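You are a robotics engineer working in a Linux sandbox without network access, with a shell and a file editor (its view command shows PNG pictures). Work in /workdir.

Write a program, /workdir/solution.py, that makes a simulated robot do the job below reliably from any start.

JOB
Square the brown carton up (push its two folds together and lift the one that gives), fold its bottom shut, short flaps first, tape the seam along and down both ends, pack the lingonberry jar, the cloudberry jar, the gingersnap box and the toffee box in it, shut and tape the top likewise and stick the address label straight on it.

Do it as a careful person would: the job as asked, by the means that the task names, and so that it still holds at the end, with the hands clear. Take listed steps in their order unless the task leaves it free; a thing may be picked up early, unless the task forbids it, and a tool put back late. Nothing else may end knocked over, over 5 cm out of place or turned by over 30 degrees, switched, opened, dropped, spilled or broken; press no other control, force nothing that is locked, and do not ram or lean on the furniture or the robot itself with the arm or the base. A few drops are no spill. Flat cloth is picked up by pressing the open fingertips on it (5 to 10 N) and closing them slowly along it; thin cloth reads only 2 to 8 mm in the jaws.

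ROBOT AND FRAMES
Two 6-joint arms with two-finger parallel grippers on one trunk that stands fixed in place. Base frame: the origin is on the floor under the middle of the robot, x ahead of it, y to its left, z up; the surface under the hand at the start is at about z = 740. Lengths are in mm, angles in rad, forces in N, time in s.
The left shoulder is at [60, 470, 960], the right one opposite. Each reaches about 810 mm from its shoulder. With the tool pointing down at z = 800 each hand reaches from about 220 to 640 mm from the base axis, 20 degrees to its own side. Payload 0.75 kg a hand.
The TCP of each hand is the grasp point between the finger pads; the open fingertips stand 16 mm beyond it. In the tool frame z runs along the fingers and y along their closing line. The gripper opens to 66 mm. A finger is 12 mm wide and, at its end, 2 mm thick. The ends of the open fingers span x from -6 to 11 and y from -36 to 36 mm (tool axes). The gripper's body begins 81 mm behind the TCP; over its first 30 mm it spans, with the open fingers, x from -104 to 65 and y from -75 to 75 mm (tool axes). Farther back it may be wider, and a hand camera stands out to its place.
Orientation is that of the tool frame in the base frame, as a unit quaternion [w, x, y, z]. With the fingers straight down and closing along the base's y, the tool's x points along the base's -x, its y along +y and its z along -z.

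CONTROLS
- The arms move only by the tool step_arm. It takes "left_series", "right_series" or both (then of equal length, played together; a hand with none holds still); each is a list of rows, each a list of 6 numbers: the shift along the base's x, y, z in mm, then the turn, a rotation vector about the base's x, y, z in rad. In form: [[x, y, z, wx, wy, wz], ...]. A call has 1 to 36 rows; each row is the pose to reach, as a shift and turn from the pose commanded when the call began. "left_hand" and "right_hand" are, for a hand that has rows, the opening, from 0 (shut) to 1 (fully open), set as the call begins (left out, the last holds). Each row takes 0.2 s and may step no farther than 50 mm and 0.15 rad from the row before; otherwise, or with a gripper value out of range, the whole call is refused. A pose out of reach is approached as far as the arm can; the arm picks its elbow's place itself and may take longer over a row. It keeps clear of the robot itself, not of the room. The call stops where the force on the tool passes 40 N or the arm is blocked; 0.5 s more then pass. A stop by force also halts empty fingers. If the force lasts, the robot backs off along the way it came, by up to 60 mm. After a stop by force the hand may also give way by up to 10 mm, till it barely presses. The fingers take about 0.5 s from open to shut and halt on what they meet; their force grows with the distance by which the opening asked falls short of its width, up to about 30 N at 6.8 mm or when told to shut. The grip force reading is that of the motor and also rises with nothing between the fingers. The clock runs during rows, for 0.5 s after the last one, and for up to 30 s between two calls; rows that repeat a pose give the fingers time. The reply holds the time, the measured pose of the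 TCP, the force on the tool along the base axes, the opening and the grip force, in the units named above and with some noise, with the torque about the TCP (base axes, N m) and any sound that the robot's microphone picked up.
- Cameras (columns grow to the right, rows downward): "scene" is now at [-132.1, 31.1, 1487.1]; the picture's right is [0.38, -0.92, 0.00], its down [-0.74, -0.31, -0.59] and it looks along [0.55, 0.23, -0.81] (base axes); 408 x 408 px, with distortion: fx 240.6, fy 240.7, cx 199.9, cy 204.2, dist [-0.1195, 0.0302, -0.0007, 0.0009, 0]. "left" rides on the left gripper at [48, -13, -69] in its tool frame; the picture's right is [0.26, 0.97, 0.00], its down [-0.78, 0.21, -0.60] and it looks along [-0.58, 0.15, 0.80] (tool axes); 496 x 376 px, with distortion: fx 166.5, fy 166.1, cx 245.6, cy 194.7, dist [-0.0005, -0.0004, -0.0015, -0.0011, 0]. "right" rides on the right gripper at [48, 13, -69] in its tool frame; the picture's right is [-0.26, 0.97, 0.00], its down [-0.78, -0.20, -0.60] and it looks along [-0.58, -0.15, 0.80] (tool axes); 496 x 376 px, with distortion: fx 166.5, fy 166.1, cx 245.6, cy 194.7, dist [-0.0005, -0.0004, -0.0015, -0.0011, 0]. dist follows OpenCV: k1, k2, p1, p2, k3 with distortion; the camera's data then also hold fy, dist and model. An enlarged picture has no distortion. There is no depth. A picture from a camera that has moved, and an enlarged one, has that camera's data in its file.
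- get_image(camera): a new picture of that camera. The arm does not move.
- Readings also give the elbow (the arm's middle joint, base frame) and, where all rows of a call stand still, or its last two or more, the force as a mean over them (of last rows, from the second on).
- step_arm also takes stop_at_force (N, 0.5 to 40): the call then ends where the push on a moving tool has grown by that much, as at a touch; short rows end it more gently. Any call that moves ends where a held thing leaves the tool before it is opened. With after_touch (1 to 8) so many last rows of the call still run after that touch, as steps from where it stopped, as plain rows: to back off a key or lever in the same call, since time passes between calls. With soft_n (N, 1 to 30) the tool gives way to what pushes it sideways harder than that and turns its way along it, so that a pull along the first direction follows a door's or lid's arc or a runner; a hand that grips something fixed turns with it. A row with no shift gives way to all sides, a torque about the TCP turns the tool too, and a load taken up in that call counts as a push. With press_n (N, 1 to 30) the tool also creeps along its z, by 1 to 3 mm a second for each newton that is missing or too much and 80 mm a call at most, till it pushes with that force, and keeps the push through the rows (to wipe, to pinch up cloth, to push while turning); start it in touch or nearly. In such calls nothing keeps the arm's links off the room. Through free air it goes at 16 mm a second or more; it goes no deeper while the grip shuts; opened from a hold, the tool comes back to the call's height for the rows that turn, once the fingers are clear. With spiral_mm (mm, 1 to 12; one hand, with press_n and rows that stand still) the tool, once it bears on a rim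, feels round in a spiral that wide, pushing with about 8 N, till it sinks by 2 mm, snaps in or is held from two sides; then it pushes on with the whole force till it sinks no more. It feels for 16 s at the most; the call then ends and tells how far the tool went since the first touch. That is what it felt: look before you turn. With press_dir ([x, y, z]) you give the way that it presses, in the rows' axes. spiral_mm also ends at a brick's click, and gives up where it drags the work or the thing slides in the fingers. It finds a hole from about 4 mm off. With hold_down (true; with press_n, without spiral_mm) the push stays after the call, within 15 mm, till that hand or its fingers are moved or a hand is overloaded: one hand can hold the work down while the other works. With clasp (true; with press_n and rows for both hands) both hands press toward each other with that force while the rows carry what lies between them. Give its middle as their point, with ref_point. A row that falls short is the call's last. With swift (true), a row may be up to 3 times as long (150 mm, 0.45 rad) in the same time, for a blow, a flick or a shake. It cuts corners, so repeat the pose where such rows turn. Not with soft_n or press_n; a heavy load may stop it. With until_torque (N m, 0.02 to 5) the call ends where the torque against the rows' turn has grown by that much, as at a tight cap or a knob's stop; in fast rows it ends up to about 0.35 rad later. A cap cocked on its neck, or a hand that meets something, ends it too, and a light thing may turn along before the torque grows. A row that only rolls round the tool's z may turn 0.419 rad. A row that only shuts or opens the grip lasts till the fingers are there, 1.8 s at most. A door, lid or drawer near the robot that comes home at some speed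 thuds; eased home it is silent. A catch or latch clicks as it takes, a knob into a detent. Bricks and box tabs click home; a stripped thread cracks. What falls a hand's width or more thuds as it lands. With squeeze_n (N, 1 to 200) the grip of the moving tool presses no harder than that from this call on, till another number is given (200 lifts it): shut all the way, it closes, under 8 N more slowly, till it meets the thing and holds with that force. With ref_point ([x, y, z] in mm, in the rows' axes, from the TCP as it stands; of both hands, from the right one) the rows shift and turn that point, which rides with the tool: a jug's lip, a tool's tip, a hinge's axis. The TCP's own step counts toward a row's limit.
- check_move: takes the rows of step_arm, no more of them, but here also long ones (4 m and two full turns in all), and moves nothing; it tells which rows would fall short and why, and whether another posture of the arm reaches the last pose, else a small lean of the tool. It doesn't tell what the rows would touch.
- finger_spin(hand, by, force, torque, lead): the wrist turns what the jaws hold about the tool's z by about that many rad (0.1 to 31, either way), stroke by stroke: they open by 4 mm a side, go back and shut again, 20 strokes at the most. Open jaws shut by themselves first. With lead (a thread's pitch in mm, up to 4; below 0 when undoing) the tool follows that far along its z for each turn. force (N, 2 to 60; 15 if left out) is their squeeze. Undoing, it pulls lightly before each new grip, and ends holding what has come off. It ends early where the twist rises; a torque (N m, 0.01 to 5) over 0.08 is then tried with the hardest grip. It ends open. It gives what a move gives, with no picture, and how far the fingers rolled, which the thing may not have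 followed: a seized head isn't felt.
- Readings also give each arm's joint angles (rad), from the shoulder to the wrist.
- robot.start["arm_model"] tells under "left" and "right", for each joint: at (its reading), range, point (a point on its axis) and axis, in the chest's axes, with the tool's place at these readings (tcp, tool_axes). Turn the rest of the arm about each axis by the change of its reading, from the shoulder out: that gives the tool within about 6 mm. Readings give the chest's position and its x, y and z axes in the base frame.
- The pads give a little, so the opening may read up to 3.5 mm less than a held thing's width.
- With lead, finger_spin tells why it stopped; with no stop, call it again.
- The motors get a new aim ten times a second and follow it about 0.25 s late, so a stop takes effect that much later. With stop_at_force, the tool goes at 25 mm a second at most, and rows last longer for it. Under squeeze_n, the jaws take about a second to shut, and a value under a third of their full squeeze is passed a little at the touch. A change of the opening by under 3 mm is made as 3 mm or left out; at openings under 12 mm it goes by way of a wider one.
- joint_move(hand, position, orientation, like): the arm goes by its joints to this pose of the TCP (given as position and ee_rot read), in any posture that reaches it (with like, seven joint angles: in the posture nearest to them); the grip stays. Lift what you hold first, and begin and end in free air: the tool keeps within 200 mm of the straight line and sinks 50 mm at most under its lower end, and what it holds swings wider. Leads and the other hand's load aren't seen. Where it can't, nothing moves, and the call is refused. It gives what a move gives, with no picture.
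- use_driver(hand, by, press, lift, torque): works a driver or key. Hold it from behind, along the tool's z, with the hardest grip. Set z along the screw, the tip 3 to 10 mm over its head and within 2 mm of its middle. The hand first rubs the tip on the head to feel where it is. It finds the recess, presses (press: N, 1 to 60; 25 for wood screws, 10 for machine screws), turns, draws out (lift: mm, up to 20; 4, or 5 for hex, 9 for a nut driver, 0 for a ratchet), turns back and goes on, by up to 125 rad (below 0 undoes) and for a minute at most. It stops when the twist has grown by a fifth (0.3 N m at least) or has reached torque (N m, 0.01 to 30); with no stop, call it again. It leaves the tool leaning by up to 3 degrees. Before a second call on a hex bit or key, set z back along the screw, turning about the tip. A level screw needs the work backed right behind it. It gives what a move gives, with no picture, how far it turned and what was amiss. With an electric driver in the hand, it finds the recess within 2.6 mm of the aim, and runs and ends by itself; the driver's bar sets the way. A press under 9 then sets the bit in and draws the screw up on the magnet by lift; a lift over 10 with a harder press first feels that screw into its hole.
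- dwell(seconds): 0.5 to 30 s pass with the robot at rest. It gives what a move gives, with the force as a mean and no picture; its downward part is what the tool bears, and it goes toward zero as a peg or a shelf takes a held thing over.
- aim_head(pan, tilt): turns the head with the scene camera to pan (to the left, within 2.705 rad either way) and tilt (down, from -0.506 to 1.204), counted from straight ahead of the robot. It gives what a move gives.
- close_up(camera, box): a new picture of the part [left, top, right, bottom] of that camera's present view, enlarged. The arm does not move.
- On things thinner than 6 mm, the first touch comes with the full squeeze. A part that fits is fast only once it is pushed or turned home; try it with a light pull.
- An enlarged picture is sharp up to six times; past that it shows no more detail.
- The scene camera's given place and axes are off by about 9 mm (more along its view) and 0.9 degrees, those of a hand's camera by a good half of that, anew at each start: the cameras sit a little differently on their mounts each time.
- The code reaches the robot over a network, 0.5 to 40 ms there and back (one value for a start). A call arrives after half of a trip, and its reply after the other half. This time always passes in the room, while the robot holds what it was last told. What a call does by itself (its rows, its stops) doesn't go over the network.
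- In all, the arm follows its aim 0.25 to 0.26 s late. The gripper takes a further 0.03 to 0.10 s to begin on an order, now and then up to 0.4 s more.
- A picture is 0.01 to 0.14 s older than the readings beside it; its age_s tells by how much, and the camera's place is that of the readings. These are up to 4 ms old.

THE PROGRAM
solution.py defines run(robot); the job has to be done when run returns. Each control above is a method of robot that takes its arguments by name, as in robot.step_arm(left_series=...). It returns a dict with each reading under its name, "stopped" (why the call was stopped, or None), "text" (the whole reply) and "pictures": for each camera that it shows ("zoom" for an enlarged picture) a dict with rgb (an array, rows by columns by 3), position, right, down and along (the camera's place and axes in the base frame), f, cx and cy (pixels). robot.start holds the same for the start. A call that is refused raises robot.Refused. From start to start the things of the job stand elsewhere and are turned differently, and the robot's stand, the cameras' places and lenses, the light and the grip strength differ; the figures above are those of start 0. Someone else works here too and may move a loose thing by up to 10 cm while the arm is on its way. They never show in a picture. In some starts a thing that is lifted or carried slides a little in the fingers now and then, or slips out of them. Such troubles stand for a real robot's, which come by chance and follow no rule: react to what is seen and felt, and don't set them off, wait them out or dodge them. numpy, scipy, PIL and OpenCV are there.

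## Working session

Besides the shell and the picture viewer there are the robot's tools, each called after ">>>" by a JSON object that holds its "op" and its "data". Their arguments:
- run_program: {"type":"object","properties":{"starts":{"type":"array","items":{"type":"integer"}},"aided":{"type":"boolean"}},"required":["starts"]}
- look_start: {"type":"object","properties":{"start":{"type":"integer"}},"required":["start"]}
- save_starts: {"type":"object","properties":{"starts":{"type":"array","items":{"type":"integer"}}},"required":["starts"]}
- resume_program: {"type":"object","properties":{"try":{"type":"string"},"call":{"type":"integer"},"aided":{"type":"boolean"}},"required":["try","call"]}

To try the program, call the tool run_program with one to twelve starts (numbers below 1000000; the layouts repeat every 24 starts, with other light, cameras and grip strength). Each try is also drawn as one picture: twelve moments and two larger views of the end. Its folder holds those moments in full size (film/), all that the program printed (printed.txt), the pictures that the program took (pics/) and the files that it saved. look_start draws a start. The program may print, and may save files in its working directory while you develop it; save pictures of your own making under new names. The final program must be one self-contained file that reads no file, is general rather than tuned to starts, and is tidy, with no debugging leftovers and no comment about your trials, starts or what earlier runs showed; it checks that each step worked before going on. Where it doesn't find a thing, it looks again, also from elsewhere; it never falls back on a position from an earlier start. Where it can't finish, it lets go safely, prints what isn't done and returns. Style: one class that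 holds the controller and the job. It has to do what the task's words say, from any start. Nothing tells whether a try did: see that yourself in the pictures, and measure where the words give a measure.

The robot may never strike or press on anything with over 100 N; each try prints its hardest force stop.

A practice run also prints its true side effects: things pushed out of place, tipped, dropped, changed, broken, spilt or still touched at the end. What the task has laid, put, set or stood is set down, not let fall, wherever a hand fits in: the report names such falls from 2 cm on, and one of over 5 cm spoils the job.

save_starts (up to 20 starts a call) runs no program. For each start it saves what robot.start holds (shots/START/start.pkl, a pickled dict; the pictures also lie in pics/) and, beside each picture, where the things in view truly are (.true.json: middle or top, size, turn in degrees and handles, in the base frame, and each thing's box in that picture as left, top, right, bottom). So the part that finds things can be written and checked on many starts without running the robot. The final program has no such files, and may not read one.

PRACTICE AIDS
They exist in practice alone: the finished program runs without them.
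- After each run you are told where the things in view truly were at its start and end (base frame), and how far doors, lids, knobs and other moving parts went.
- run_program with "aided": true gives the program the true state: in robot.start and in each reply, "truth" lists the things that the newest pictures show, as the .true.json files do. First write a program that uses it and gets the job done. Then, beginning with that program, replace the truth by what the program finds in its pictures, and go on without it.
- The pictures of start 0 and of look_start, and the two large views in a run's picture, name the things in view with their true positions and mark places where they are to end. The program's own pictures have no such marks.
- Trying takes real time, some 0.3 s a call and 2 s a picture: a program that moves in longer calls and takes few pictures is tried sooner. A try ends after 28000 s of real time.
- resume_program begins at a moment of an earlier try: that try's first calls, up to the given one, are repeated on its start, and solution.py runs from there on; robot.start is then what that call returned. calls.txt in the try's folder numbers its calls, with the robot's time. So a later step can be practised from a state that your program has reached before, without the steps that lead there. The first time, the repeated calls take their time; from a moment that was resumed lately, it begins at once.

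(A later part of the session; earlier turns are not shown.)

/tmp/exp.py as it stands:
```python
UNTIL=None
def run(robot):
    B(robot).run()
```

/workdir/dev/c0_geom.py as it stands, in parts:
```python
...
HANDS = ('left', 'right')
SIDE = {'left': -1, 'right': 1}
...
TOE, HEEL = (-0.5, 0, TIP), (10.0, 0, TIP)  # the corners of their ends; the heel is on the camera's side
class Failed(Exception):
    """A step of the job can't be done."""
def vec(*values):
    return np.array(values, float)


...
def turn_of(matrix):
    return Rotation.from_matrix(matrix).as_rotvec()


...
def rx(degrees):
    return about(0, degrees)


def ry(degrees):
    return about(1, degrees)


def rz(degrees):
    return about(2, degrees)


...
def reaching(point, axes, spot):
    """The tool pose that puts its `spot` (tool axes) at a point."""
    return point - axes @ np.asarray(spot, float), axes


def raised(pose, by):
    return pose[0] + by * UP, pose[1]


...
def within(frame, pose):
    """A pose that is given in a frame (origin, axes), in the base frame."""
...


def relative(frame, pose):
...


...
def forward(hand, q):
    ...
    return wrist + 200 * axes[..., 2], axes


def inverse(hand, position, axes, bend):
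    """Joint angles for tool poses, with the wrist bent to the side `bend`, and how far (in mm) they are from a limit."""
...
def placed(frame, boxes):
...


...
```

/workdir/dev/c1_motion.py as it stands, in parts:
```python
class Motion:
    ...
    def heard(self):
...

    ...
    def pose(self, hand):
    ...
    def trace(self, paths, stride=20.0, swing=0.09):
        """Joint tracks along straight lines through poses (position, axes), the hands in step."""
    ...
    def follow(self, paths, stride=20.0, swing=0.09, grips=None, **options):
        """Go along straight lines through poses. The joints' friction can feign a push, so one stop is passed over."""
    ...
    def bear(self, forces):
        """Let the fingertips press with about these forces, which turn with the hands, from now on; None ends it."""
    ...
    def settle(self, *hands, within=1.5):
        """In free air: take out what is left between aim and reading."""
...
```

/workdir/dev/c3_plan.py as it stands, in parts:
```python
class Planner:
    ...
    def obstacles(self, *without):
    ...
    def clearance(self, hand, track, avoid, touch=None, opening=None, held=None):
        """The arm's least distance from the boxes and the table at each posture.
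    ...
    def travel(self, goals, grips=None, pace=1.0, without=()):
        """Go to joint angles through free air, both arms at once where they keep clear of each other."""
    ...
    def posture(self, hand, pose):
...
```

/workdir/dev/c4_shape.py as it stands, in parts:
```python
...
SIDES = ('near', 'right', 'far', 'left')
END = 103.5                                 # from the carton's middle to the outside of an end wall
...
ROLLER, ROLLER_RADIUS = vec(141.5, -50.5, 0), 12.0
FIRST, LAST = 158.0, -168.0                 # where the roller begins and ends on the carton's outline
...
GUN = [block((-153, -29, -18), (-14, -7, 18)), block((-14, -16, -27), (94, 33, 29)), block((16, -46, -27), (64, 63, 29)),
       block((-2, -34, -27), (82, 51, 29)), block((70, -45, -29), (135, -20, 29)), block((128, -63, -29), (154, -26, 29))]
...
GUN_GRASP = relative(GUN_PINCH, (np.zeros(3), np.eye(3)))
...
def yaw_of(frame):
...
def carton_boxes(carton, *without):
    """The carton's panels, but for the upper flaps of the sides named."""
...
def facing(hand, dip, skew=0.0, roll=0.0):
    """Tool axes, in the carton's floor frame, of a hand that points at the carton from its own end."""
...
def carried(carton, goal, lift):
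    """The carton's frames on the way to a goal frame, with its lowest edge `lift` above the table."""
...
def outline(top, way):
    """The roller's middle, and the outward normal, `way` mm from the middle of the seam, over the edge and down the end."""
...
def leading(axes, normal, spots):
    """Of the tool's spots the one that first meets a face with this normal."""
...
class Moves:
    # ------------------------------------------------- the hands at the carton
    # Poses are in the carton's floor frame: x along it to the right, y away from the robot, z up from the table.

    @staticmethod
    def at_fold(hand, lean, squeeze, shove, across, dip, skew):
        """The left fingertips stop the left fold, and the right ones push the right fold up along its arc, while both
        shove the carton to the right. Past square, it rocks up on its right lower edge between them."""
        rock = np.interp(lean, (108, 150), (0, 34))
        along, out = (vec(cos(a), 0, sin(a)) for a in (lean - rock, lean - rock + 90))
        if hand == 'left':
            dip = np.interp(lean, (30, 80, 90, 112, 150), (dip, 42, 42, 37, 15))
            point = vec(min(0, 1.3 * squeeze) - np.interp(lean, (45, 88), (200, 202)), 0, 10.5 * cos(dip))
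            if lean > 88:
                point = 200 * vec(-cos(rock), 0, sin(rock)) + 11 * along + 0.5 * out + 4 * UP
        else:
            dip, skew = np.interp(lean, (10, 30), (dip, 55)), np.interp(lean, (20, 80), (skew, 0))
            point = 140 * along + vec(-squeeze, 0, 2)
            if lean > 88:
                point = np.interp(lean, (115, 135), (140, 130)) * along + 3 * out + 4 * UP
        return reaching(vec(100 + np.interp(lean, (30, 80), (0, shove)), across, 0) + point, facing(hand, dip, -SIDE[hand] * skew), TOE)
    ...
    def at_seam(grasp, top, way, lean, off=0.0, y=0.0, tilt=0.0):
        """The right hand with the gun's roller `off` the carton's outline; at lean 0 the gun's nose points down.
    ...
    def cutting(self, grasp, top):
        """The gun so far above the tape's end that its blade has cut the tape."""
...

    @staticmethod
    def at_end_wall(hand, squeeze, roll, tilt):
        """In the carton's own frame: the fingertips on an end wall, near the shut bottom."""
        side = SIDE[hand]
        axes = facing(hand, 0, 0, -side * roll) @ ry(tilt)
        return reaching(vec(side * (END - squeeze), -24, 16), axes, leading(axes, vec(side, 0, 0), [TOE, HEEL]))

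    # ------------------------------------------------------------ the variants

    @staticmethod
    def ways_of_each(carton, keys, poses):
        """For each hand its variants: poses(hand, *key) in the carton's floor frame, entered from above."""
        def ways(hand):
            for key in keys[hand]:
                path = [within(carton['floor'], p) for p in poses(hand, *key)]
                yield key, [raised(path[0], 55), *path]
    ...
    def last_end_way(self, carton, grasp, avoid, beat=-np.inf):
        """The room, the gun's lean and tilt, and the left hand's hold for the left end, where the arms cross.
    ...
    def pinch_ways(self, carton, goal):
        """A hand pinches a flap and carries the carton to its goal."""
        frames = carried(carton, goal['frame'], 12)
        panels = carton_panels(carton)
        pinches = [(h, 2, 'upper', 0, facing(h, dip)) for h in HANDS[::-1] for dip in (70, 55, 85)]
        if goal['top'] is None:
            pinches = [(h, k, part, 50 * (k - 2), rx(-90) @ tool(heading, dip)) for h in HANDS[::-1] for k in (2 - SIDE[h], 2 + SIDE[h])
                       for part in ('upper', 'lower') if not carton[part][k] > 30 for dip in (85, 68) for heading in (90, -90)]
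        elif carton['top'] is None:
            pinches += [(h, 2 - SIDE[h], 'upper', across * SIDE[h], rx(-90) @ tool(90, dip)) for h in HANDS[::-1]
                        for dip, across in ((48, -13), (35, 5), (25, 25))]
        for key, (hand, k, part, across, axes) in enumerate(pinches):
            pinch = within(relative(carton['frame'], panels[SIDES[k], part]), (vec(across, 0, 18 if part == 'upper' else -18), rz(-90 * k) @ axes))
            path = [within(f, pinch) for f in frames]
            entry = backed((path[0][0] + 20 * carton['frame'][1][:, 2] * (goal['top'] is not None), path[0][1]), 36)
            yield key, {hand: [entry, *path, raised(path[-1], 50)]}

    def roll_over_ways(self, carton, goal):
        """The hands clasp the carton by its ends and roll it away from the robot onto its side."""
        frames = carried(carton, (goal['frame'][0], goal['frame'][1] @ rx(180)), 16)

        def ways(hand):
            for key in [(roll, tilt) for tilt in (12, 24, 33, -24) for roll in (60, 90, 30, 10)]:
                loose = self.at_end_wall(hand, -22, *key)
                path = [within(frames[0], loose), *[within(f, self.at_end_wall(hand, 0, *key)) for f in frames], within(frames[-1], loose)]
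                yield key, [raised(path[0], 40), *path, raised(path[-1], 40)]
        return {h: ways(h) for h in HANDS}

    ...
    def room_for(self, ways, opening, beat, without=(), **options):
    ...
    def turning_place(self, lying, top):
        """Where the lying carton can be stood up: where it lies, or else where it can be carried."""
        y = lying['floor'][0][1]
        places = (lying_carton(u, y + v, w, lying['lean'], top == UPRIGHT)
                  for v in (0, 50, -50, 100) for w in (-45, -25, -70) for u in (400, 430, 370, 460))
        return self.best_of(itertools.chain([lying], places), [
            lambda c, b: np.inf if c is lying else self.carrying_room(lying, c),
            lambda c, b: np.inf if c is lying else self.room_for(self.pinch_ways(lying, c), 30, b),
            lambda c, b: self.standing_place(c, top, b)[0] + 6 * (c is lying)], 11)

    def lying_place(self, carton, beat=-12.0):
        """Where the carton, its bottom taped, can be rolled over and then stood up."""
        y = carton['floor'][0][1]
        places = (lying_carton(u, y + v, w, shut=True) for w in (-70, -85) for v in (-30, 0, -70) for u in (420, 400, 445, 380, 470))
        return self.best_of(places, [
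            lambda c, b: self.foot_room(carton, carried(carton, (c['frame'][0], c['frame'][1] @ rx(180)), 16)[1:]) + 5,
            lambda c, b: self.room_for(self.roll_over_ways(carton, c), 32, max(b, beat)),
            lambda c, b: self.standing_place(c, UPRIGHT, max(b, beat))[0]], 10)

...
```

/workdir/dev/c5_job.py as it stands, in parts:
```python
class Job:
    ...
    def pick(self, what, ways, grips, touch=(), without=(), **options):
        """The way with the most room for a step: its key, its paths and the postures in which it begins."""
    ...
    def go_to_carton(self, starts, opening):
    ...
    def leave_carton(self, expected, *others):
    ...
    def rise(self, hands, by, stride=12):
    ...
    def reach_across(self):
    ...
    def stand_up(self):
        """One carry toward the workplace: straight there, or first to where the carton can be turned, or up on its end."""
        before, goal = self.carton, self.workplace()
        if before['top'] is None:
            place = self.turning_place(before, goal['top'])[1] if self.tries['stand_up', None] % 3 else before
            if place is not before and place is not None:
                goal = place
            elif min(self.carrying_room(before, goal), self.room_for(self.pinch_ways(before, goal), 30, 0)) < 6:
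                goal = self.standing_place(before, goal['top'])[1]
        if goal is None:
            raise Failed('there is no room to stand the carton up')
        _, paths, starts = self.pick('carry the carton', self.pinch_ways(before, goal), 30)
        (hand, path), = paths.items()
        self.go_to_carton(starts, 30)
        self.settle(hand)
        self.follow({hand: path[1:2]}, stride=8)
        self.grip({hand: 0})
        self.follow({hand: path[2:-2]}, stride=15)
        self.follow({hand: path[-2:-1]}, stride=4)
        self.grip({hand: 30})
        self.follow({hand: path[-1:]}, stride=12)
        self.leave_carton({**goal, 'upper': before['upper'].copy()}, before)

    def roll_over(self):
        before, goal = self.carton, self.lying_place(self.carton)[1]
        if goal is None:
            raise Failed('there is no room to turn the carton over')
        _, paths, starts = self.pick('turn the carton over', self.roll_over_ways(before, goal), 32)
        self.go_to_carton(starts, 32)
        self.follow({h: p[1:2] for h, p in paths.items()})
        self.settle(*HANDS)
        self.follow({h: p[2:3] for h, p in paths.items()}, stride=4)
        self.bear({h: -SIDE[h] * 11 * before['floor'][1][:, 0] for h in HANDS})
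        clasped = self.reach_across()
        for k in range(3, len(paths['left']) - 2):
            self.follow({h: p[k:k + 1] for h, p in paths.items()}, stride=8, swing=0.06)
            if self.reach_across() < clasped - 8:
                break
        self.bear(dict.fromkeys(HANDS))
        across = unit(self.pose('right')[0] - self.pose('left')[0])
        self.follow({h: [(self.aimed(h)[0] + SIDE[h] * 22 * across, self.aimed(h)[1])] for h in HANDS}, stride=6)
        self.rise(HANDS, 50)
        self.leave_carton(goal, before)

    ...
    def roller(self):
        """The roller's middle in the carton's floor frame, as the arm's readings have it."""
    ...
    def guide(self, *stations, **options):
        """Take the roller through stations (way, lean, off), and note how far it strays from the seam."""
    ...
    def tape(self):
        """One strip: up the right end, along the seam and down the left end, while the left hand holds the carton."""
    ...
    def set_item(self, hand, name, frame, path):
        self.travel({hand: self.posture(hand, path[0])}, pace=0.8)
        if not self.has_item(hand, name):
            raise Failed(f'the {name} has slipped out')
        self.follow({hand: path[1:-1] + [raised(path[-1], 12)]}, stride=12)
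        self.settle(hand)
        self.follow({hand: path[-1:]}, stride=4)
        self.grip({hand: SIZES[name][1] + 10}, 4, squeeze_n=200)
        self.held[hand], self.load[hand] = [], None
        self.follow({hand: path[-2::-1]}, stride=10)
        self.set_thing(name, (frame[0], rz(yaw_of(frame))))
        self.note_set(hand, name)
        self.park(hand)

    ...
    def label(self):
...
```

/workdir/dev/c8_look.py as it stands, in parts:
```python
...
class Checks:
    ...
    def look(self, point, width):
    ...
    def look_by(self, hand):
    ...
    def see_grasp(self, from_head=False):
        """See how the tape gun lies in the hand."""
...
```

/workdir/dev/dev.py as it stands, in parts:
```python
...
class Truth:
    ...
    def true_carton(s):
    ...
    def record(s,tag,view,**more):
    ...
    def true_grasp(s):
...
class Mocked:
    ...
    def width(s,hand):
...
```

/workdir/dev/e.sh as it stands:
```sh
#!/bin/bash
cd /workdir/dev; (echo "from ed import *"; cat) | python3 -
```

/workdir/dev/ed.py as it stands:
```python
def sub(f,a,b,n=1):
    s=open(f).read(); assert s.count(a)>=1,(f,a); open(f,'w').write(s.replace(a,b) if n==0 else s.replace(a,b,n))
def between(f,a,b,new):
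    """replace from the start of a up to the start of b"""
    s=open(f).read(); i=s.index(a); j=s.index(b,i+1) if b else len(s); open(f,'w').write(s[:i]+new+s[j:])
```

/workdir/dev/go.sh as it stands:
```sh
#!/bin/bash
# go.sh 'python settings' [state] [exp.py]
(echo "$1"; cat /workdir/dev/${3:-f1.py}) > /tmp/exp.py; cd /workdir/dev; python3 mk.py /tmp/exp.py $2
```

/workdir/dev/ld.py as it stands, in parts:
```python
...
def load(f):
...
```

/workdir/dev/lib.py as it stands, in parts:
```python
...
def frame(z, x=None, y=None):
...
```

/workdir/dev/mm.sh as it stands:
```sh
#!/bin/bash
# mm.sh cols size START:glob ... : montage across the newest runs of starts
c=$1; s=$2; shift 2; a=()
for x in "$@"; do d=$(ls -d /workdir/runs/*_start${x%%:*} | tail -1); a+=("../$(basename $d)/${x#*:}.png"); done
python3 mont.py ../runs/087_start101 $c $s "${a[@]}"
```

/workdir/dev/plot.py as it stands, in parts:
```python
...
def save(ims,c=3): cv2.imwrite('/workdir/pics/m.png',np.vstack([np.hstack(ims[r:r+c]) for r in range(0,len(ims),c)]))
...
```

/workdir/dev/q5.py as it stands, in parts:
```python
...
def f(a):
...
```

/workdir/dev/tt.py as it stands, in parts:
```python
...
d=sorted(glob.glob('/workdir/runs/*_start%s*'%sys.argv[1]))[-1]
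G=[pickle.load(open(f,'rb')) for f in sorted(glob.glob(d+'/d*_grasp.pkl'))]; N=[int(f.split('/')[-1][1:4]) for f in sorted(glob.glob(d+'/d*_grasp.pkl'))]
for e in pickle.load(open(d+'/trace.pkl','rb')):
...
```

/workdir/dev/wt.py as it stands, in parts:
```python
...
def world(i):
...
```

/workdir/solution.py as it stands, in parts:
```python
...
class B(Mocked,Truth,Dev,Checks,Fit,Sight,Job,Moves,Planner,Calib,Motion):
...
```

```bash
cd /workdir/dev; ./e.sh <<'EOF'
between('c4_shape.py','''    @staticmethod
    def at_end_wall(''','''    # ------------------------------------------------------------ the variants''','''    @staticmethod
    def at_end_wall(hand, frame, rolling, gap, roll, tilt):
        """The fingertips at an end wall of the carton in this frame. If it is rolled, only the right hand rolls with it."""
        normal = SIDE[hand] * frame[1][:, 0]
        axes = (frame[1] if rolling and hand == 'right' else rz(yaw_of(frame))) @ facing(hand, 0, 0, -SIDE[hand] * roll) @ ry(tilt)
        point = frame[0] + frame[1] @ (vec(0, -24, 16) if rolling else vec(0, 10, 0)) + (END + gap) * normal
        return reaching(point, axes, leading(axes, normal, [TOE, HEEL]))

''')
between('c4_shape.py','''    def roll_over_ways(''','''    @staticmethod
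    def gun_ways''','''    def clasp_ways(self, carton, goal):
        """The hands clasp the carton by its ends and take it to where it is to lie; if it stands, they roll it away from the robot."""
        rolling = carton['top'] is not None
        frames = carried(carton, (goal['frame'][0], goal['frame'][1] @ rx(180 * rolling)), 16 if rolling else 9)

        def ways(hand):
            keys = [(roll, tilt) for tilt in (48, 56, 40) for roll in (0, 25, -25)]
            for key in ((90, 33), (90, 24), (90, 42), (60, 33), (-90, -33), (-60, -30)) if rolling and hand == 'right' else keys:
                path = [self.at_end_wall(hand, f, rolling, gap, *key) for f, gap in ((frames[0], 22), *zip(frames, [0] * 11), (frames[-1], 22))]
                yield key, [raised(path[0], 40), *path, raised(path[-1], 40)]
        return {h: ways(h) for h in HANDS}

''')
between('c4_shape.py','''        if goal['top'] is None:
            pinches = [(h, k, part''','''            pinches += [(h, 2 - SIDE[h], 'upper', across''','''        if carton['top'] is None:
''')
sub('c4_shape.py',"""        pinches = [(h, 2, 'upper', 0, facing(h, dip)) for h in HANDS[::-1] for dip in (70, 55, 85)]""","""        pinches = [(h, 2, 0, facing(h, dip)) for h in HANDS[::-1] for dip in (70, 55, 85)]""")
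sub('c4_shape.py',"""(h, 2 - SIDE[h], 'upper', across * SIDE[h]""","""(h, 2 - SIDE[h], across * SIDE[h]""")
sub('c4_shape.py',"""(hand, k, part, across, axes)""","""(hand, k, across, axes)""")
sub('c4_shape.py',"""panels[SIDES[k], part]), (vec(across, 0, 18 if part == 'upper' else -18)""","""panels[SIDES[k], 'upper']), (vec(across, 0, 18)""")
sub('c4_shape.py',""" * (goal['top'] is not None), path[0][1])""",""", path[0][1])""")
sub('c4_shape.py',"""lambda c, b: np.inf if c is lying else self.room_for(self.pinch_ways(lying, c), 30, b),""","""lambda c, b: np.inf if c is lying else self.room_for(self.clasp_ways(lying, c), 32, b, kink=0.4),""")
sub('c4_shape.py',"""self.room_for(self.roll_over_ways(carton, c), 32, max(b, beat))""","""self.room_for(self.clasp_ways(carton, c), 32, max(b, beat), kink=0.4)""")
sub('c5_job.py',"""            if place is not before and place is not None:
                goal = place
            elif min(""","""            if place is not before and place is not None:
                return self.lay_down(place)
            if min(""")
between('c5_job.py','''    def roll_over(self):''','''        self.follow({h: p[1:2] for h, p in paths.items()})
        self.settle(*HANDS)''','''    def roll_over(self):
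        goal = self.lying_place(self.carton)[1]
        if goal is None:
            raise Failed('there is no room to turn the carton over')
        self.lay_down(goal)

    def lay_down(self, goal):
        """Take the carton between both hands to where it is to lie."""
        before, grips = self.carton, {'left': 0, 'right': 36}
        _, paths, starts = self.pick('clasp the carton', self.clasp_ways(before, goal), grips, kink=0.4)
        self.go_to_carton(starts, grips)
''')
sub('c5_job.py',"""            if self.reach_across() < clasped - 8:
                break
        self.bear(dict.fromkeys(HANDS))""","""            if self.reach_across() < clasped - 8:
                break
        self.bear(dict.fromkeys(HANDS))""")
sub('c5_job.py',"""        self.rise(HANDS, 50)
        self.leave_carton(goal, before)""","""        self.rise(HANDS, 50)
        self.leave_carton({**goal, 'lean': before['lean']}, before)""")
sub('c5_job.py',"""        self.travel({hand: self.posture(hand, path[0])}, pace=0.8)""","""        self.travel({hand: inverse(hand, *path[0], 1)[0]}, pace=0.8)""")
EOF
grep -n "def between\|def sub" -A8 ed.py | head -30; sed -n '/def pinch_ways/,/def gun_ways/p' c4_shape.py; grep -n "" ../runs/087_start110/log.txt | sed -n '/== 453/,$p' | cut -c1-170 | head -50
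```

```text
1:def sub(f,a,b,n=1):
2-    s=open(f).read(); assert s.count(a)>=1,(f,a); open(f,'w').write(s.replace(a,b) if n==0 else s.replace(a,b,n))
3:def between(f,a,b,new):
4-    """replace from the start of a up to the start of b"""
5-    s=open(f).read(); i=s.index(a); j=s.index(b,i+1) if b else len(s); open(f,'w').write(s[:i]+new+s[j:])
    def pinch_ways(self, carton, goal):
        """A hand pinches a flap and carries the carton to its goal."""
        frames = carried(carton, goal['frame'], 12)
        panels = carton_panels(carton)
        pinches = [(h, 2, 0, facing(h, dip)) for h in HANDS[::-1] for dip in (70, 55, 85)]
        if carton['top'] is None:
            pinches += [(h, 2 - SIDE[h], across * SIDE[h], rx(-90) @ tool(90, dip)) for h in HANDS[::-1]
                        for dip, across in ((48, -13), (35, 5), (25, 25))]
        for key, (hand, k, across, axes) in enumerate(pinches):
            pinch = within(relative(carton['frame'], panels[SIDES[k], 'upper']), (vec(across, 0, 18), rz(-90 * k) @ axes))
            path = [within(f, pinch) for f in frames]
            entry = backed((path[0][0] + 20 * carton['frame'][1][:, 2], path[0][1]), 36)
            yield key, {hand: [entry, *path, raised(path[-1], 50)]}

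    def clasp_ways(self, carton, goal):
        """The hands clasp the carton by its ends and take it to where it is to lie; if it stands, they roll it away from the robot."""
        rolling = carton['top'] is not None
        frames = carried(carton, (goal['frame'][0], goal['frame'][1] @ rx(180 * rolling)), 16 if rolling else 9)

        def ways(hand):
            keys = [(roll, tilt) for tilt in (48, 56, 40) for roll in (0, 25, -25)]
            for key in ((90, 33), (90, 24), (90, 42), (60, 33), (-90, -33), (-60, -30)) if rolling and hand == 'right' else keys:
                path = [self.at_end_wall(hand, f, rolling, gap, *key) for f, gap in ((frames[0], 22), *zip(frames, [0] * 11), (frames[-1], 22))]
                yield key, [raised(path[0], 40), *path, raised(path[-1], 40)]
        return {h: ways(h) for h in HANDS}

    @staticmethod
    def gun_ways(gun, grasp=GUN_GRASP):
79:== 453 tape 942s cpu 92
80:454    see15 gun 0.84 [ 386. -412.] [-1.  1.  0.] 0 tilt 0
81:   pick take the tape gun 8 (6, 0)
82:457    confirm gun 0.44 [ 386. -413.] [-1. -0.  0.] 0 tilt 0
83:463   grasp 0.58 turn -1 err [ 3. -4.  3.] w 21.9
84:REFUSED joint_move it found no way there; nothing moved
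85:474   grasp 0.52 turn -6 err [-2. -2.  0.] w 21.9
86:Mishap: the tape does not take.
87:527   grasp 0.32 turn -27 err [ 2. -7. -0.] w 22.0
88:527   grasp 0.35 turn -30 err [-2. -7.  5.] w 22.0
89:  >> 528 heard: snap
90:REFUSED joint_move it found no way there; nothing moved
91:533   grasp 0.34 turn -27 err [ 13.   0. -15.] w 21.9
92:533   grasp 0.43 turn -32 err [ 8.  0. -6.] w 21.9
93:541    see15 gun 0.86 [ 387. -416.] [-1.  1.  0.] 1 tilt 0
94:542 1119s carton 450 0.57 [ 373. -144.] -50 lean 93 [90. 90. 90. 89.] | err [1. 1.] 0 tilt 90 lean 93 [90. 90. 90. 90.]
95:543    see15 gun 0.86 [ 387. -416.] [-0.  1.  0.] 1 tilt 0
96:544    see15 label 0.81 [532. 265.] [-0.  0.  0.] 1 tilt 0
97:== 544 tape 1119s cpu 95
98:545    see15 gun 0.86 [ 387. -416.] [-0.  1.  0.] 1 tilt 0
99:548    confirm gun 0.46 [ 387. -418.] [-1. -0.  0.] 1 tilt 0
100:556   grasp 0.52 turn -1 err [ 2. -3.  2.] w 22.0
101:REFUSED joint_move it found no way there; nothing moved
102:567   grasp 0.43 turn -2 err [-2. -1. -1.] w 21.9
103:Mishap: the tape does not take.
104:629   grasp 0.59 turn -15 err [-1. -4.  2.] w 22.0
105:  >> 630 heard: snap
106:REFUSED joint_move it found no way there; nothing moved
107:635   grasp 0.55 turn -23 err [ 3. -1. -1.] w 21.9
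108:642    see15 gun 0.86 [ 388. -420.] [1. 2. 0.] 0 tilt 0
109:643 1311s carton 450 0.57 [ 381. -147.] -48 lean 93 [90. 90. 90. 90.] | err [1. 2.] 0 tilt 90 lean 93 [90. 90. 90. 90.]
110:644    see15 gun 0.86 [ 388. -420.] [1. 2. 0.] 0 tilt 0
111:645    see15 label 0.81 [532. 265.] [-0.  0.  0.] 1 tilt 0
112:== 645 tape 1311s cpu 99
113:646    see15 gun 0.86 [ 388. -420.] [1. 2. 0.] 0 tilt 0
114:649    confirm gun 0.45 [ 387. -421.] [-0.  0.  0.] 0 tilt 0
115:657   grasp 0.48 turn -1 err [ 3. -4.  1.] w 22.2
116:REFUSED joint_move it found no way there; nothing moved
117:668   grasp 0.53 turn -8 err [-1. -4.  2.] w 21.9
118:Mishap: the tape does not take.
119:EXC KeyError('mishaps') [('run', 2539), ('run', 2557), ('run', 1906), ('do_job', 1892), ('let_everything_go', 2515)]
```

```bash
cd /workdir/dev; cat tt.py; sed -i "s/d\*_grasp.pkl/d*_grasp2.pkl/" tt.py; python3 tt.py 110 476 527 2>&1 | cut -c1-170 | tail -48
```

```text
"""tt.py START from to: the roller along the tape"""
import sys,glob,pickle
from wt import *
d=sorted(glob.glob('/workdir/runs/*_start%s*'%sys.argv[1]))[-1]
G=[pickle.load(open(f,'rb')) for f in sorted(glob.glob(d+'/d*_grasp.pkl'))]; N=[int(f.split('/')[-1][1:4]) for f in sorted(glob.glob(d+'/d*_grasp.pkl'))]
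for e in pickle.load(open(d+'/trace.pkl','rb')):
    if int(sys.argv[2])<=e['n']<=int(sys.argv[3]) and e['name']!='get_image' and e['right']['moved']:
        g=[x['true'] for x,n in zip(G,N) if n<=e['n']]; g=g[-1] if g else GUN_GRASP
        a=e['right']; loc=lambda q:relative(e['floor'],within(within(forward('right',q),g),(ROLLER,np.eye(3))))
        r,m=loc(a['q']),loc(a['aim'])
        print(e['n'],r[0],'push',r[0]-m[0],'lean %.0f'%math.degrees(math.atan2(r[1][0,0],-r[1][2,0])),'dq',((a['aim']-a['q'])*1000).round().astype(int),'F',(e['floor'][1].T@a['F']).round().astype(int),e.get('heard',''))
476 [121.1 -15.9  69.4] push [4.  1.5 0.1] lean -65 dq [  6  -4   2 -10  15  13] F [  9   6 -15] 
477 [120.6 -16.5  69.4] push [6.5 2.4 0.1] lean -64 dq [  9  -2   1 -16  14  19] F [ 10   7 -15] heard: rip
478 [125.3 -20.4 121.7] push [-1.1 -0.4 -1.7] lean -65 dq [-1 -4 -3 -3  7 10] F [  7   6 -15] 
479 [127.1 -15.5  99. ] push [-1.   2.4  1.7] lean -64 dq [-6  0  6 -4 15 12] F [-6 -6  4] 
480 [120.4 -18.7  96.1] push [ 3.3  0.9 -1.2] lean -65 dq [  6 -11   8  -2  15   9] F [  8   6 -14] 
481 [119.9 -17.3  95.9] push [ 5.8  1.5 -1.4] lean -64 dq [  9  -8   5 -10  15  18] F [ 12   6 -15] 
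482 [120.  -16.2  96.4] push [ 8.9  3.1 -0.9] lean -64 dq [ 13  -9  12 -10  13  15] F [ 11   6 -15] heard: rip
483 [ 91.5 -17.4 139.6] push [-1.5  3.2  0.1] lean -10 dq [  0 -12   8   2  11  -9] F [  5  11 -10] 
484 [ 93.1 -16.5 133.4] push [0.  4.4 1.8] lean -10 dq [-2 -7  6 -8 15 10] F [1 1 3] 
485 [ 91.7 -16.1 123.9] push [-1.4  5.9  3.3] lean -10 dq [-3 -8 10 -2 18  2] F [-2  0  4] 
486 [ 90.7 -16.5 123.6] push [-2.4  6.8  6.1] lean -11 dq [ -3  -3   6 -18  20  -2] F [1 2 4] 
487 [ 90.7 -16.6 124. ] push [-2.4  7.8  9.4] lean -11 dq [ -2   3   8 -15  21  -8] F [0 3 6] heard: rip
488 [ 65.5 -15.3 122.1] push [-3.1 10.2 16.5] lean -7 dq [  3  17  13  -6  17 -29] F [ 5 10  0] heard: rip
489 [ 42.2 -16.1 122.5] push [-1.8 11.6 16.8] lean -1 dq [  2  17  11  -7  26 -14] F [1 9 0] heard: rip, rip
490 [ 20.7 -17.6 122.5] push [ 0.7 11.5 16.8] lean -1 dq [ 5 18 14 -4 19 -7] F [2 8 0] heard: rip
494 [ -3.5 -15.8 122.4] push [ 0.  13.7 16.7] lean 5 dq [ 0 11 14 -1 35 -1] F [ 4 -8  8] heard: rip
495 [-24.9 -17.4 122.5] push [ 2.2 13.9 17. ] lean 10 dq [ 7 12 19 16 23  5] F [ 6 -6  6] heard: rip, rip
496 [-47.7 -18.6 122.4] push [ 2.4 13.2 16.8] lean 10 dq [ 6 14 12 24 30  0] F [ 6 -6  8] heard: rip
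497 [-68.5 -19.4 121.8] push [ 4.5 11.9 16.3] lean 11 dq [ 9 17 12 21 21 10] F [ 6 -7  7] heard: rip
498 [-93.2 -18.  121.7] push [ 2.9 12.3 16.2] lean 11 dq [ 4 13 14 17 26 13] F [ 8 -6  7] heard: rip
499 [-126.7  -16.8  110.4] push [ 5.7 -1.8 10.2] lean 68 dq [  11  105 -120  135   -6 -226] F [11 -8 -3] 
500 [-133.2  -12.9   99.4] push [-0.8  2.2 -0.8] lean 76 dq [  2  -5   6  11   2 -13] F [-1 -1  1] 
504 [-130.4  -15.6   97.9] push [-2.   1.4 -2.3] lean 76 dq [ -1 -10  11   5   3  -8] F [-14  10 -11] 
505 [-127.   -17.9   95.8] push [-9.7 -1.4 -4.4] lean 75 dq [-12  -7  10   4  -2 -26] F [-19  10  -9] 
506 [-126.1  -16.4   95.3] push [-11.7  -2.1  -4.9] lean 74 dq [-15  -6   9   4  -4 -31] F [-19  10  -9] 
507 [-124.9  -15.6   96.2] push [-13.5  -2.2  -4. ] lean 74 dq [-18  -5  13   3  -2 -32] F [-16   8 -10] 
508 [-123.1  -14.3   96.3] push [-14.7  -1.2  -3.9] lean 74 dq [-19  -7  17   5  -2 -33] F [-19  10  -9] 
509 [-119.6  -16.2   96.7] push [-14.3  -2.3  -3.5] lean 74 dq [-20  -4  12   6   1 -37] F [-19   9  -9] 
510 [-116.5  -15.    96.3] push [-14.1  -1.9  -3.9] lean 74 dq [-18  -4  12   6  -1 -39] F [-19   8 -10] 
511 [-113.7  -16.    94.6] push [-14.3  -2.8  -5.6] lean 74 dq [-19  -5   9   8  -2 -45] F [-19   9  -9] 
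512 [-111.   -15.7   95.3] push [-14.7  -3.   -4.9] lean 74 dq [-20  -1   6   9  -4 -47] F [-18   9 -10] 
513 [-107.9  -15.1   95.5] push [-14.6  -2.8  -4.7] lean 73 dq [-19   1   5  10  -4 -51] F [-19   8  -8] 
514 [-105.4  -16.4   93.6] push [-15.   -4.   -6.6] lean 73 dq [-20   0   2  11  -4 -58] F [-19   9  -9] 
515 [-103.7  -14.8   93.8] push [-16.3  -3.3  -6.4] lean 73 dq [-21  -2   7  10  -4 -56] F [-20   9  -9] 
516 [-101.   -15.1   94.9] push [-16.6  -3.3  -5.3] lean 73 dq [-21   1   8   7  -4 -55] F [-19   9  -9] 
517 [-98.7 -16.5  94.2] push [-17.3  -4.6  -6. ] lean 73 dq [-24   2   5   6  -4 -58] F [-20   9 -10] 
518 [-96.  -15.1  92.6] push [-17.6  -4.3  -7.6] lean 73 dq [-22  -1   7   6  -6 -62] F [-18   7  -8] 
519 [-93.6 -14.9  93.4] push [-18.3  -4.   -6.7] lean 72 dq [-23   3   5   8  -7 -65] F [-20  10 -10] 
524 [-80.5 -11.1 124.7] push [-5.2 -0.1 -5.5] lean 75 dq [ -6 -13   8  11   5 -32] F [ -2   1 -12] 
525 [-75.3 -10.3 178.5] push [ 0.   0.6 -1.6] lean 76 dq [ -2  -8   0  19   8 -20] F [ -1   2 -12] 
```

```bash
cd /workdir/dev; sed -i "s/d\*_grasp.pkl/d*_grasp2.pkl/g; s/g=\[x\['true'\] for x,n in zip(G,N) if n<=e\['n'\]\]/g=[x['true'] for x,n in zip(G,N) if n<=e['n'] and x['true']]/; s/,'dq',((a\['aim'\]-a\['q'\])\*1000).round().astype(int)/,'w',a['w']/" tt.py; for s in 101 104 110 98; do echo == $s; python3 tt.py $s 0 700 2>&1 | awk '{l=$0; gsub(/[\[\]]/," ",l); split(l,a," "); if (a[2]<-85 && a[2]>-140 && a[3]>-15 && a[3]<15 && a[4]<195) print}' | cut -c1-130 | head -${N:-24}; done
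```

```text
== 101
== 104
== 110
== 98
```

```bash
cd /workdir/dev; python3 tt.py 101 0 700 2>&1 | tail -5
```

```text
  File "/workdir/dev/tt.py", line 9, in <lambda>
    a=e['right']; loc=lambda q:relative(e['floor'],within(within(forward('right',q),g),(ROLLER,np.eye(3))))
                               ~~~~~~~~^^^^^^^^^^^^^^^^^^^^^^^^^^^^^^^^^^^^^^^^^^^^^^^^^^^^^^^^^^^^^^^^^^^^
  File "src", line 110, in relative
TypeError: 'NoneType' object is not subscriptable
```

```bash
cd /workdir/dev; cat > tt.py <<'EOF'
"""tt.py START from to [last]: the roller along the tape"""
import sys,glob,pickle
from wt import *
d=sorted(glob.glob('/workdir/runs/*_start%s*'%sys.argv[1]))[-1]
fs=sorted(glob.glob(d+'/d*_grasp2.pkl')); G=[pickle.load(open(f,'rb')) for f in fs]; N=[int(f.split('/')[-1][1:4]) for f in fs]
for e in pickle.load(open(d+'/trace.pkl','rb')):
    if int(sys.argv[2])<=e['n']<=int(sys.argv[3]) and e['name']=='step_arm' and e['right']['moved'] and e['floor']:
        g=[x['true'] for x,n in zip(G,N) if n<=e['n'] and x['true']]; g=g[-1] if g else GUN_GRASP
        a=e['right']; loc=lambda q:relative(e['floor'],within(within(forward('right',q),g),(ROLLER,np.eye(3))))
        r,m=loc(a['q']),loc(a['aim'])
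        if len(sys.argv)>4 and not(-145<r[0][0]<-80 and abs(r[0][1])<20 and r[0][2]<200 and 18<a['w']<30): continue
        print(e['n'],r[0].round().astype(int),'push',(r[0]-m[0]).round().astype(int),'lean %.0f'%math.degrees(math.atan2(r[1][0,0],-r[1][2,0])),a['w'],(e['floor'][1].T@a['F']).round().astype(int),e.get('heard','')[7:],e['stop'] and 'STOP' or '')
EOF
for s in 101 104 110 98; do echo == $s; python3 tt.py $s 0 515 l | head -22; done
```

```text
== 101
318 [-92  -2 185] push [ 4 10 17] lean 10 21.7 [ 6 -7  4] rip 
319 [-117    1  169] push [ 8  2 10] lean 68 21.7 [11 -6 -2]  
320 [-126    0  162] push [-1  1  3] lean 77 21.7 [ 1 -1 -1]  
324 [-120   -1  159] push [2 1 0] lean 78 21.7 [-12   8 -11]  
325 [-118   -1  158] push [-8  0  0] lean 76 22.0 [-17   6 -10] rip 
326 [-117   -1  127] push [-12   0   2] lean 76 22.0 [-8  0  0] rip 
327 [-130    1  127] push [-1  1  2] lean 77 22.0 [12 -5  0]  
== 104
198 [-99  -2 183] push [-4 11 18] lean 9 21.7 [10 -4  4] rip 
199 [-119    1  168] push [ 3  2 10] lean 67 21.7 [16 -8 -2]  
200 [-125    0  161] push [-3  1  3] lean 77 21.7 [17 -8  0]  
204 [-123   -2  158] push [-5  0 -1] lean 77 21.7 [-18  11 -12]  
205 [-120    1  158] push [-12   2  -1] lean 76 22.0 [-23   8 -11] rip 
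206 [-117   -1  127] push [-15   2   2] lean 75 22.0 [-9  3  1] rip 
207 [-131   -1  127] push [-5  2  3] lean 77 22.0 [17 -7  0]  
== 110
197 [-95  -3 184] push [ 2  8 20] lean 9 21.7 [ 7 -5  4] rip 
198 [-118    0  169] push [ 8  1 12] lean 65 21.7 [12 -6 -2]  
199 [-126   -2  160] push [ 0 -1  3] lean 77 21.7 [ 8 -5  0]  
203 [-119   -1  156] push [ 3  0 -1] lean 78 21.7 [-12   7 -12]  
204 [-118   -1  157] push [-7 -1  0] lean 76 21.7 [-17   9 -12] rip 
205 [-118   -1  127] push [-12   0   4] lean 76 21.7 [-9  2  1] rip 
206 [-131    0  127] push [-1  0  4] lean 77 21.7 [12 -7  1]  
498 [-94   0 115] push [ 3 13 17] lean 10 21.9 [ 8 -6  7] rip 
499 [-121   -2  100] push [ 5 -1 11] lean 66 21.9 [11 -8 -3]  
500 [-126    1   88] push [-1  2 -1] lean 73 21.9 [-1 -1  1]  
504 [-124   -2   87] push [-2  1 -2] lean 73 21.9 [-14  10 -11]  
505 [-121   -4   84] push [-10  -1  -4] lean 72 21.9 [-19  10  -9]  
506 [-120   -3   84] push [-12  -2  -5] lean 71 21.9 [-19  10  -9]  
507 [-119   -2   85] push [-14  -2  -4] lean 71 22.0 [-16   8 -10]  
508 [-117   -1   85] push [-15  -1  -4] lean 71 22.2 [-19  10  -9]  
509 [-113   -2   85] push [-15  -2  -4] lean 71 22.4 [-19   9  -9]  
510 [-110   -1   85] push [-15  -2  -4] lean 71 23.0 [-19   8 -10]  
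511 [-107   -2   83] push [-15  -3  -6] lean 71 23.2 [-19   9  -9]  
512 [-105   -2   84] push [-15  -3  -5] lean 71 23.6 [-18   9 -10]  
513 [-102   -1   84] push [-15  -3  -5] lean 71 23.9 [-19   8  -8]  
514 [-99  -3  82] push [-16  -4  -7] lean 70 24.3 [-19   9  -9]  
515 [-98  -1  82] push [-17  -3  -7] lean 70 24.5 [-20   9  -9]  
== 98
```

```bash
cd /workdir/dev; ls ../runs/087_start110/*mishap.png; ./mm.sh 2 700 '110:s520_mishap.png' '110:s62?_mishap.png'
```

```text
../runs/087_start110/s520_mishap.png
../runs/087_start110/s622_mishap.png
../runs/087_start110/s714_mishap.pngTraceback (most recent call last):
    fh = fp.fileno()
         ^^^^^^^^^
AttributeError: '_idat' object has no attribute 'fileno'

During handling of the above exception, another exception occurred:

Traceback (most recent call last):
  File "/workdir/dev/mont.py", line 22, in <module>
    W.save('/workdir/pics/m.png'); print(W.size,len(ims))
    ~~~~~~^^^^^^^^^^^^^^^^^^^^^^^
ValueError: cannot write empty image
```

View /workdir/pics/m.png

```bash
cd /workdir/dev; cat mm.sh; cat > im.py <<'EOF'
"""im.py cols size files..."""
import sys
from PIL import Image,ImageDraw
c,s=int(sys.argv[1]),int(sys.argv[2]); fs=sys.argv[3:]
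W=Image.new('RGB',(c*s,s*((len(fs)+c-1)//c)))
for i,f in enumerate(fs):
    m=Image.open(f).convert('RGB'); k=s/max(m.size); m=m.resize((int(m.width*k),int(m.height*k)),Image.LANCZOS); ImageDraw.Draw(m).text((4,4),'/'.join(f.split('/')[-2:]),fill=(255,255,0)); W.paste(m,(s*(i%c),s*(i//c)))
W.save('/workdir/pics/m.png')
EOF
python3 im.py 2 700 ../runs/087_start110/s{520,622}_mishap.png
```

```text
#!/bin/bash
# mm.sh cols size START:glob ... : montage across the newest runs of starts
c=$1; s=$2; shift 2; a=()
for x in "$@"; do d=$(ls -d /workdir/runs/*_start${x%%:*} | tail -1); a+=("../$(basename $d)/${x#*:}.png"); done
python3 mont.py ../runs/087_start101 $c $s "${a[@]}"
```

View /workdir/pics/m.png

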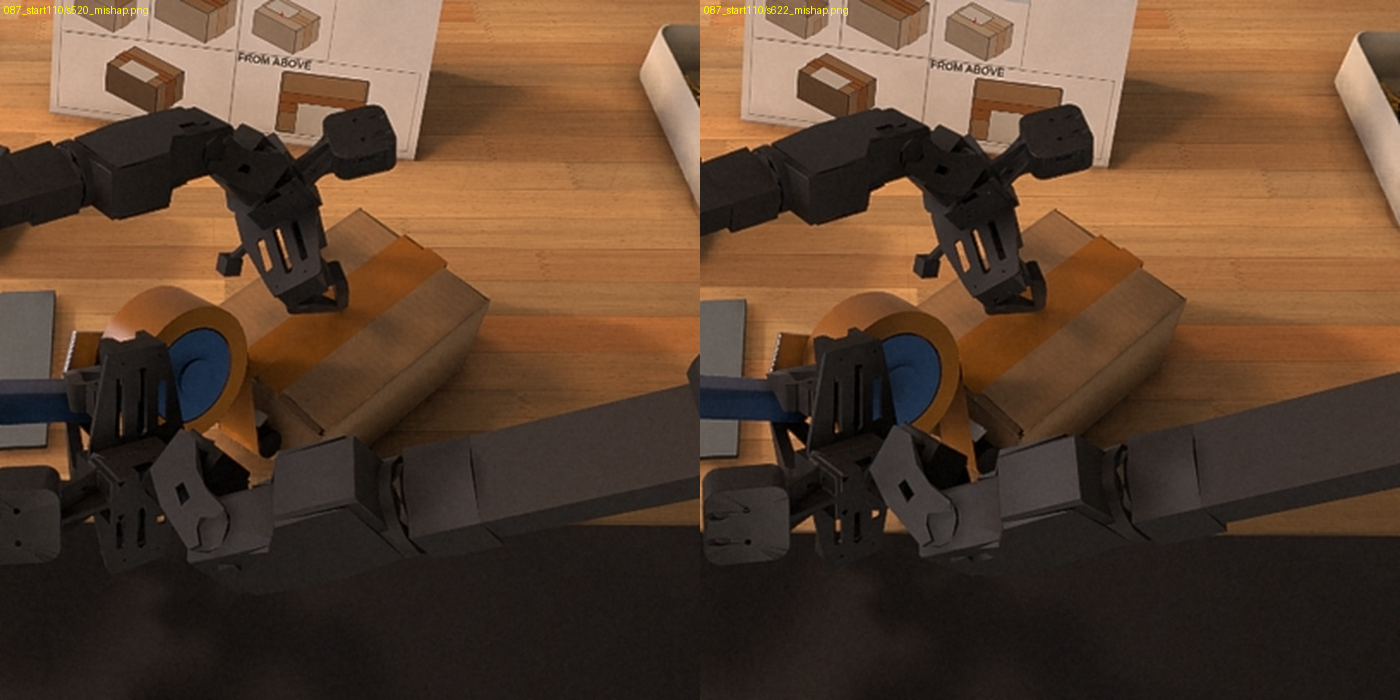

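```bash
cd /workdir/dev; cat > q7.py <<'EOF'
from wt import *
st=pickle.load(open('/workdir/runs/087_start110/at453.pkl','rb')); b=world(14); b.world=st['world']; del b.world['gun']
g=pickle.load(open('/workdir/runs/087_start110/d474_grasp2.pkl','rb'))['true']
c={**st['carton'],'upper':np.full(4,90.)}; print(c['floor'][0],yaw_of(c['floor']))
for grasp in (GUN_GRASP,g):
  print(b.last_end_way(c,grasp,b.obstacles('carton')))
  for lean,tilt in ((78,0),(78,14),(78,26),(72,0),(72,14),(72,26),(66,0),(66,14)):
    path = [b.at_seam(grasp, 105.5, *p, tilt=tilt) for p in ((-125, lean, 12), (-134, lean, -5), (LAST, lean))] + [b.cutting(grasp, 105.5)]
    right, room = inverse('right', *map(np.array, zip(*[within(c['floor'], p) for p in path])), -1)
    print(lean,tilt,room.round(),np.degrees(right[2]).round(),'avoid',b.clearance('right',right,b.obstacles('carton'),[],22,placed(grasp,GUN)).round(),'walls',b.clearance('right',right,[],carton_boxes(c),22,placed(grasp,GUN)).round())
EOF
python3 q7.py
```

```text
[ 363.3 -137.9  740. ] -50.21941628061955
(np.float64(7.659981849121095), 72, 26, (10, 35, -30, 55))
78 0 [62. 64. 49. 62.] [  94.   48.   99.   59.  -71. -106.] avoid [ -7. -16. -50.  60.] walls [60. 60. 48. 60.]
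78 14 [57. 63. 60. 62.] [  91.   42.   98.   68.  -55. -116.] avoid [ 10.   1. -33.  60.] walls [60. 60. 60. 60.]
78 26 [50. 55. 54. 62.] [  89.   40.   93.   83.  -43. -131.] avoid [ 25.  16. -18.  60.] walls [60. 60. 60. 60.]
72 0 [65. 70. 58. 62.] [  93.   44.  102.   58.  -71. -100.] avoid [ 10.   1. -33.  60.] walls [60. 60. 60. 60.]
72 14 [59. 64. 62. 62.] [  90.   40.   99.   68.  -54. -111.] avoid [ 27.  18. -16.  60.] walls [60. 60. 60. 60.]
72 26 [50. 55. 55. 62.] [  87.   38.   94.   83.  -42. -128.] avoid [41. 32. -2. 60.] walls [60. 60. 60. 60.]
66 0 [68. 74. 67. 62.] [ 92.  41. 105.  58. -70. -94.] avoid [ 27.  18. -16.  60.] walls [60. 60. 60. 60.]
66 14 [61. 66. 65. 62.] [  89.   37.  101.   68.  -53. -106.] avoid [44. 35.  1. 60.] walls [60. 60. 60. 60.]
(np.float64(12.448486121512701), 72, 26, (10, 35, -30, 55))
78 0 [52. 57. 45. 52.] [  95.   49.   93.   68.  -72. -113.] avoid [ -3. -12. -46.  60.] walls [60. 60. 52. 60.]
78 14 [47. 52. 50. 52.] [  93.   45.   90.   79.  -58. -126.] avoid [ 14.   5. -29.  60.] walls [60. 60. 60. 60.]
78 26 [39. 45. 44. 52.] [  90.   43.   86.   94.  -49. -142.] avoid [ 28.  19. -15.  60.] walls [60. 60. 60. 60.]
72 0 [55. 61. 55. 52.] [  95.   45.   96.   68.  -71. -108.] avoid [ 16.   7. -27.  60.] walls [60. 60. 60. 60.]
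72 14 [48. 54. 52. 52.] [  92.   42.   92.   80.  -56. -121.] avoid [ 33.  24. -10.  60.] walls [60. 60. 60. 60.]
72 26 [39. 45. 44. 52.] [  89.   41.   86.   96.  -47. -139.] avoid [45. 36.  2. 60.] walls [60. 60. 60. 60.]
66 0 [59. 65. 62. 52.] [  94.   42.   99.   68.  -69. -102.] avoid [35. 26. -8. 60.] walls [60. 60. 60. 60.]
66 14 [50. 56. 55. 52.] [  91.   38.   94.   80.  -55. -117.] avoid [51. 42.  8. 60.] walls [60. 60. 60. 60.]
```

```bash
cd /workdir/dev; cat > x3.py <<'EOF'
def run(robot):
    b=B(robot); guide=b.guide
    def spy(*st,**k):
        guide(*st,**k); heard=b.heard(); r=b.roller(); keep=b.reading
        if st[-1][0] in(92,20,-95) or st[-1][0]<-100:
            v=b.look_by('right'); t=b.true_grasp(); b.record('rc',v); b.reading=keep
            c=b.true_carton() if 'carton' in b.fresh else None
            print(b.n,st[-1],r.round(),heard[7:],'w',b.width('right'),t and ('turn %.0f'%np.degrees(turn_of(t[1]@GUN_GRASP[1].T))[1],relative(b.carton['floor'],within(within(b.pose('right'),t),(ROLLER,np.eye(3))))[0].round()),c and relative(b.carton['floor'],c['floor'])[0].round())
    b.guide=spy
    stick=b.stick
    def st(way,lean):
        if way>0: return stick(way,lean)
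        b.guide((way, lean, 8), stride=10, rest=1); b.see_grasp()
        middle, normal = outline(b.carton['top'], way)
        for off in np.arange(-3, -46, -3):
            b.guide((way, lean, off), stride=3, rest=1)
            if 'rip' in b.heard() or (b.roller() - middle) @ normal - off > 11:
                b.record('lc',b.look_by('left')); b.record('sc',b.look(b.carton['frame'][0],500))
                return off
    b.stick=st
    b.tape()
    b.label()
EOF
./go.sh 'UNTIL=None' ../runs/087_start110/at453.pkl x3.py
```

```text
(no output)
```

>>> {"op": "resume_program", "data": {"try": "087_start110", "call": 453, "aided": true}}

```text
start 110: the program ran to its end; ended at 1007 s after 38 calls; force stops 0; side effects: parcel gun is still touched; picture: runs/089_start110/film.png
truly, at the start (base frame, mm): brown carton middle [413.0, -78.0, 742.0], turned -80.0 degrees; lingonberry jar middle [403.0, 296.0, 781.0], turned -87.0 degrees; brown carton inside top [369.0, -85.0, 813.0], turned -80.0 degrees; cloudberry jar middle [409.0, 186.0, 781.0], turned -87.0 degrees; gingersnap box middle [317.0, 292.0, 768.0], turned -87.0 degrees; toffee box middle [322.0, 182.0, 765.0], turned -87.0 degrees; address label middle [529.0, 271.0, 815.0], turned -111.0 degrees; brown carton left bottom flap middle [327.0, -62.0, 748.0], turned to 0.0 degrees (shut 90.0, open 0.0); brown carton front bottom flap middle [328.0, -92.0, 742.0], turned to 0.0 degrees (shut 90.0, open 0.0); brown carton left wall middle [408.0, -48.0, 748.0], turned to 2.0 degrees (shut 90.0, open 0.0); label feeder middle [553.0, 262.0, 777.0], turned -111.0 degrees; brown carton back bottom flap middle [352.0, -230.0, 751.0], turned to 0.0 degrees (shut 90.0, open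 0.0); preserve board middle [364.0, 239.0, 744.0], turned -87.0 degrees; brown carton back wall middle [437.0, -216.0, 751.0], turned to 178.0 degrees (shut 90.0, open 0.0); brown carton left top flap middle [490.0, -35.0, 748.0], turned to 0.0 degrees (shut 90.0, open 0.0); brown carton front top flap middle [499.0, -64.0, 742.0], turned to 0.0 degrees (shut 90.0, open 0.0)
truly, at the end (base frame, mm): brown carton middle [585.0, -90.0, 885.0], turned -100.0 degrees; lingonberry jar middle [384.0, -119.0, 773.0], turned 57.0 degrees; cloudberry jar middle [340.0, -154.0, 773.0], turned 121.0 degrees; gingersnap box middle [396.0, -189.0, 760.0], turned -143.0 degrees; toffee box middle [349.0, -73.0, 757.0], turned -141.0 degrees; address label middle [529.0, 271.0, 815.0], turned -111.0 degrees; blue tape gun middle [507.0, -300.0, 821.0], turned 130.0 degrees; brown carton right wall middle [566.0, -193.0, 813.0], turned to 87.2 degrees (shut 90.0, open 0.0); brown carton right top flap middle [485.0, -179.0, 814.0], turned to -0.1 degrees (shut 90.0, open 0.0); brown carton back top flap middle [499.0, -81.0, 742.0], turned to 0.9 degrees (shut 90.0, open 0.0); brown carton front top flap middle [502.0, -75.0, 873.0], turned to 19.7 degrees (shut 90.0, open 0.0); brown carton left top flap middle [521.0, 22.0, 813.0], turned to 0.1 degrees (shut 90.0, open 0.0); brown carton back wall middle [584.0, -96.0, 742.0], turned to 92.8 degrees (shut 90.0, open 0.0); brown carton left wall middle [602.0, 7.0, 813.0], turned to 87.2 degrees (shut 90.0, open 0.0); yellow t-shirt middle [657.0, -619.0, 781.0], its own corners (two of the hem, then the upper outer ends) [[661.0, -683.0, 745.0], [661.0, -630.0, 745.0], [761.0, -598.0, 745.0], [582.0, -676.0, 745.0]], the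 middle of its top edge [669.0, -553.0, 746.0], 18% lying open; preserve board middle [364.0, 239.0, 744.0], turned -87.0 degrees
truly, parts that move: brown carton left bottom flap turns from 90 (shut) to 0 (open) degrees: 0 at the start, 0 to 154.1 on the way, 89.9 at the end; brown carton front bottom flap turns from 90 (shut) to 0 (open) degrees: 0 at the start, -1.5 to 90.6 on the way, 90.3 at the end; brown carton left wall turns from 90 (shut) to 0 (open) degrees: 2 at the start, 2 to 135 on the way, 87.2 at the end; brown carton back bottom flap turns from 90 (shut) to 0 (open) degrees: 0 at the start, -1.8 to 90.6 on the way, 90.2 at the end; brown carton back wall turns from 90 (shut) to 0 (open) degrees: 178 at the start, 45 to 178 on the way, 92.8 at the end; brown carton left top flap turns from 90 (shut) to 0 (open) degrees: 0 at the start, -0.4 to 0.1 on the way, 0.1 at the end; brown carton front top flap turns from 90 (shut) to 0 (open) degrees: 0 at the start, -1.3 to 45.3 on the way, 19.7 at the end; brown carton back top flap turns from 90 (shut) to 0 (open) degrees: 0 at the start, 0 to 5.6 on the way, 0.9 at the end
EXC Failed('the tape does not take') [('run', 2552), ('run', 2589), ('tape', 1720), ('st', 2580), ('stick', 1683)]
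```

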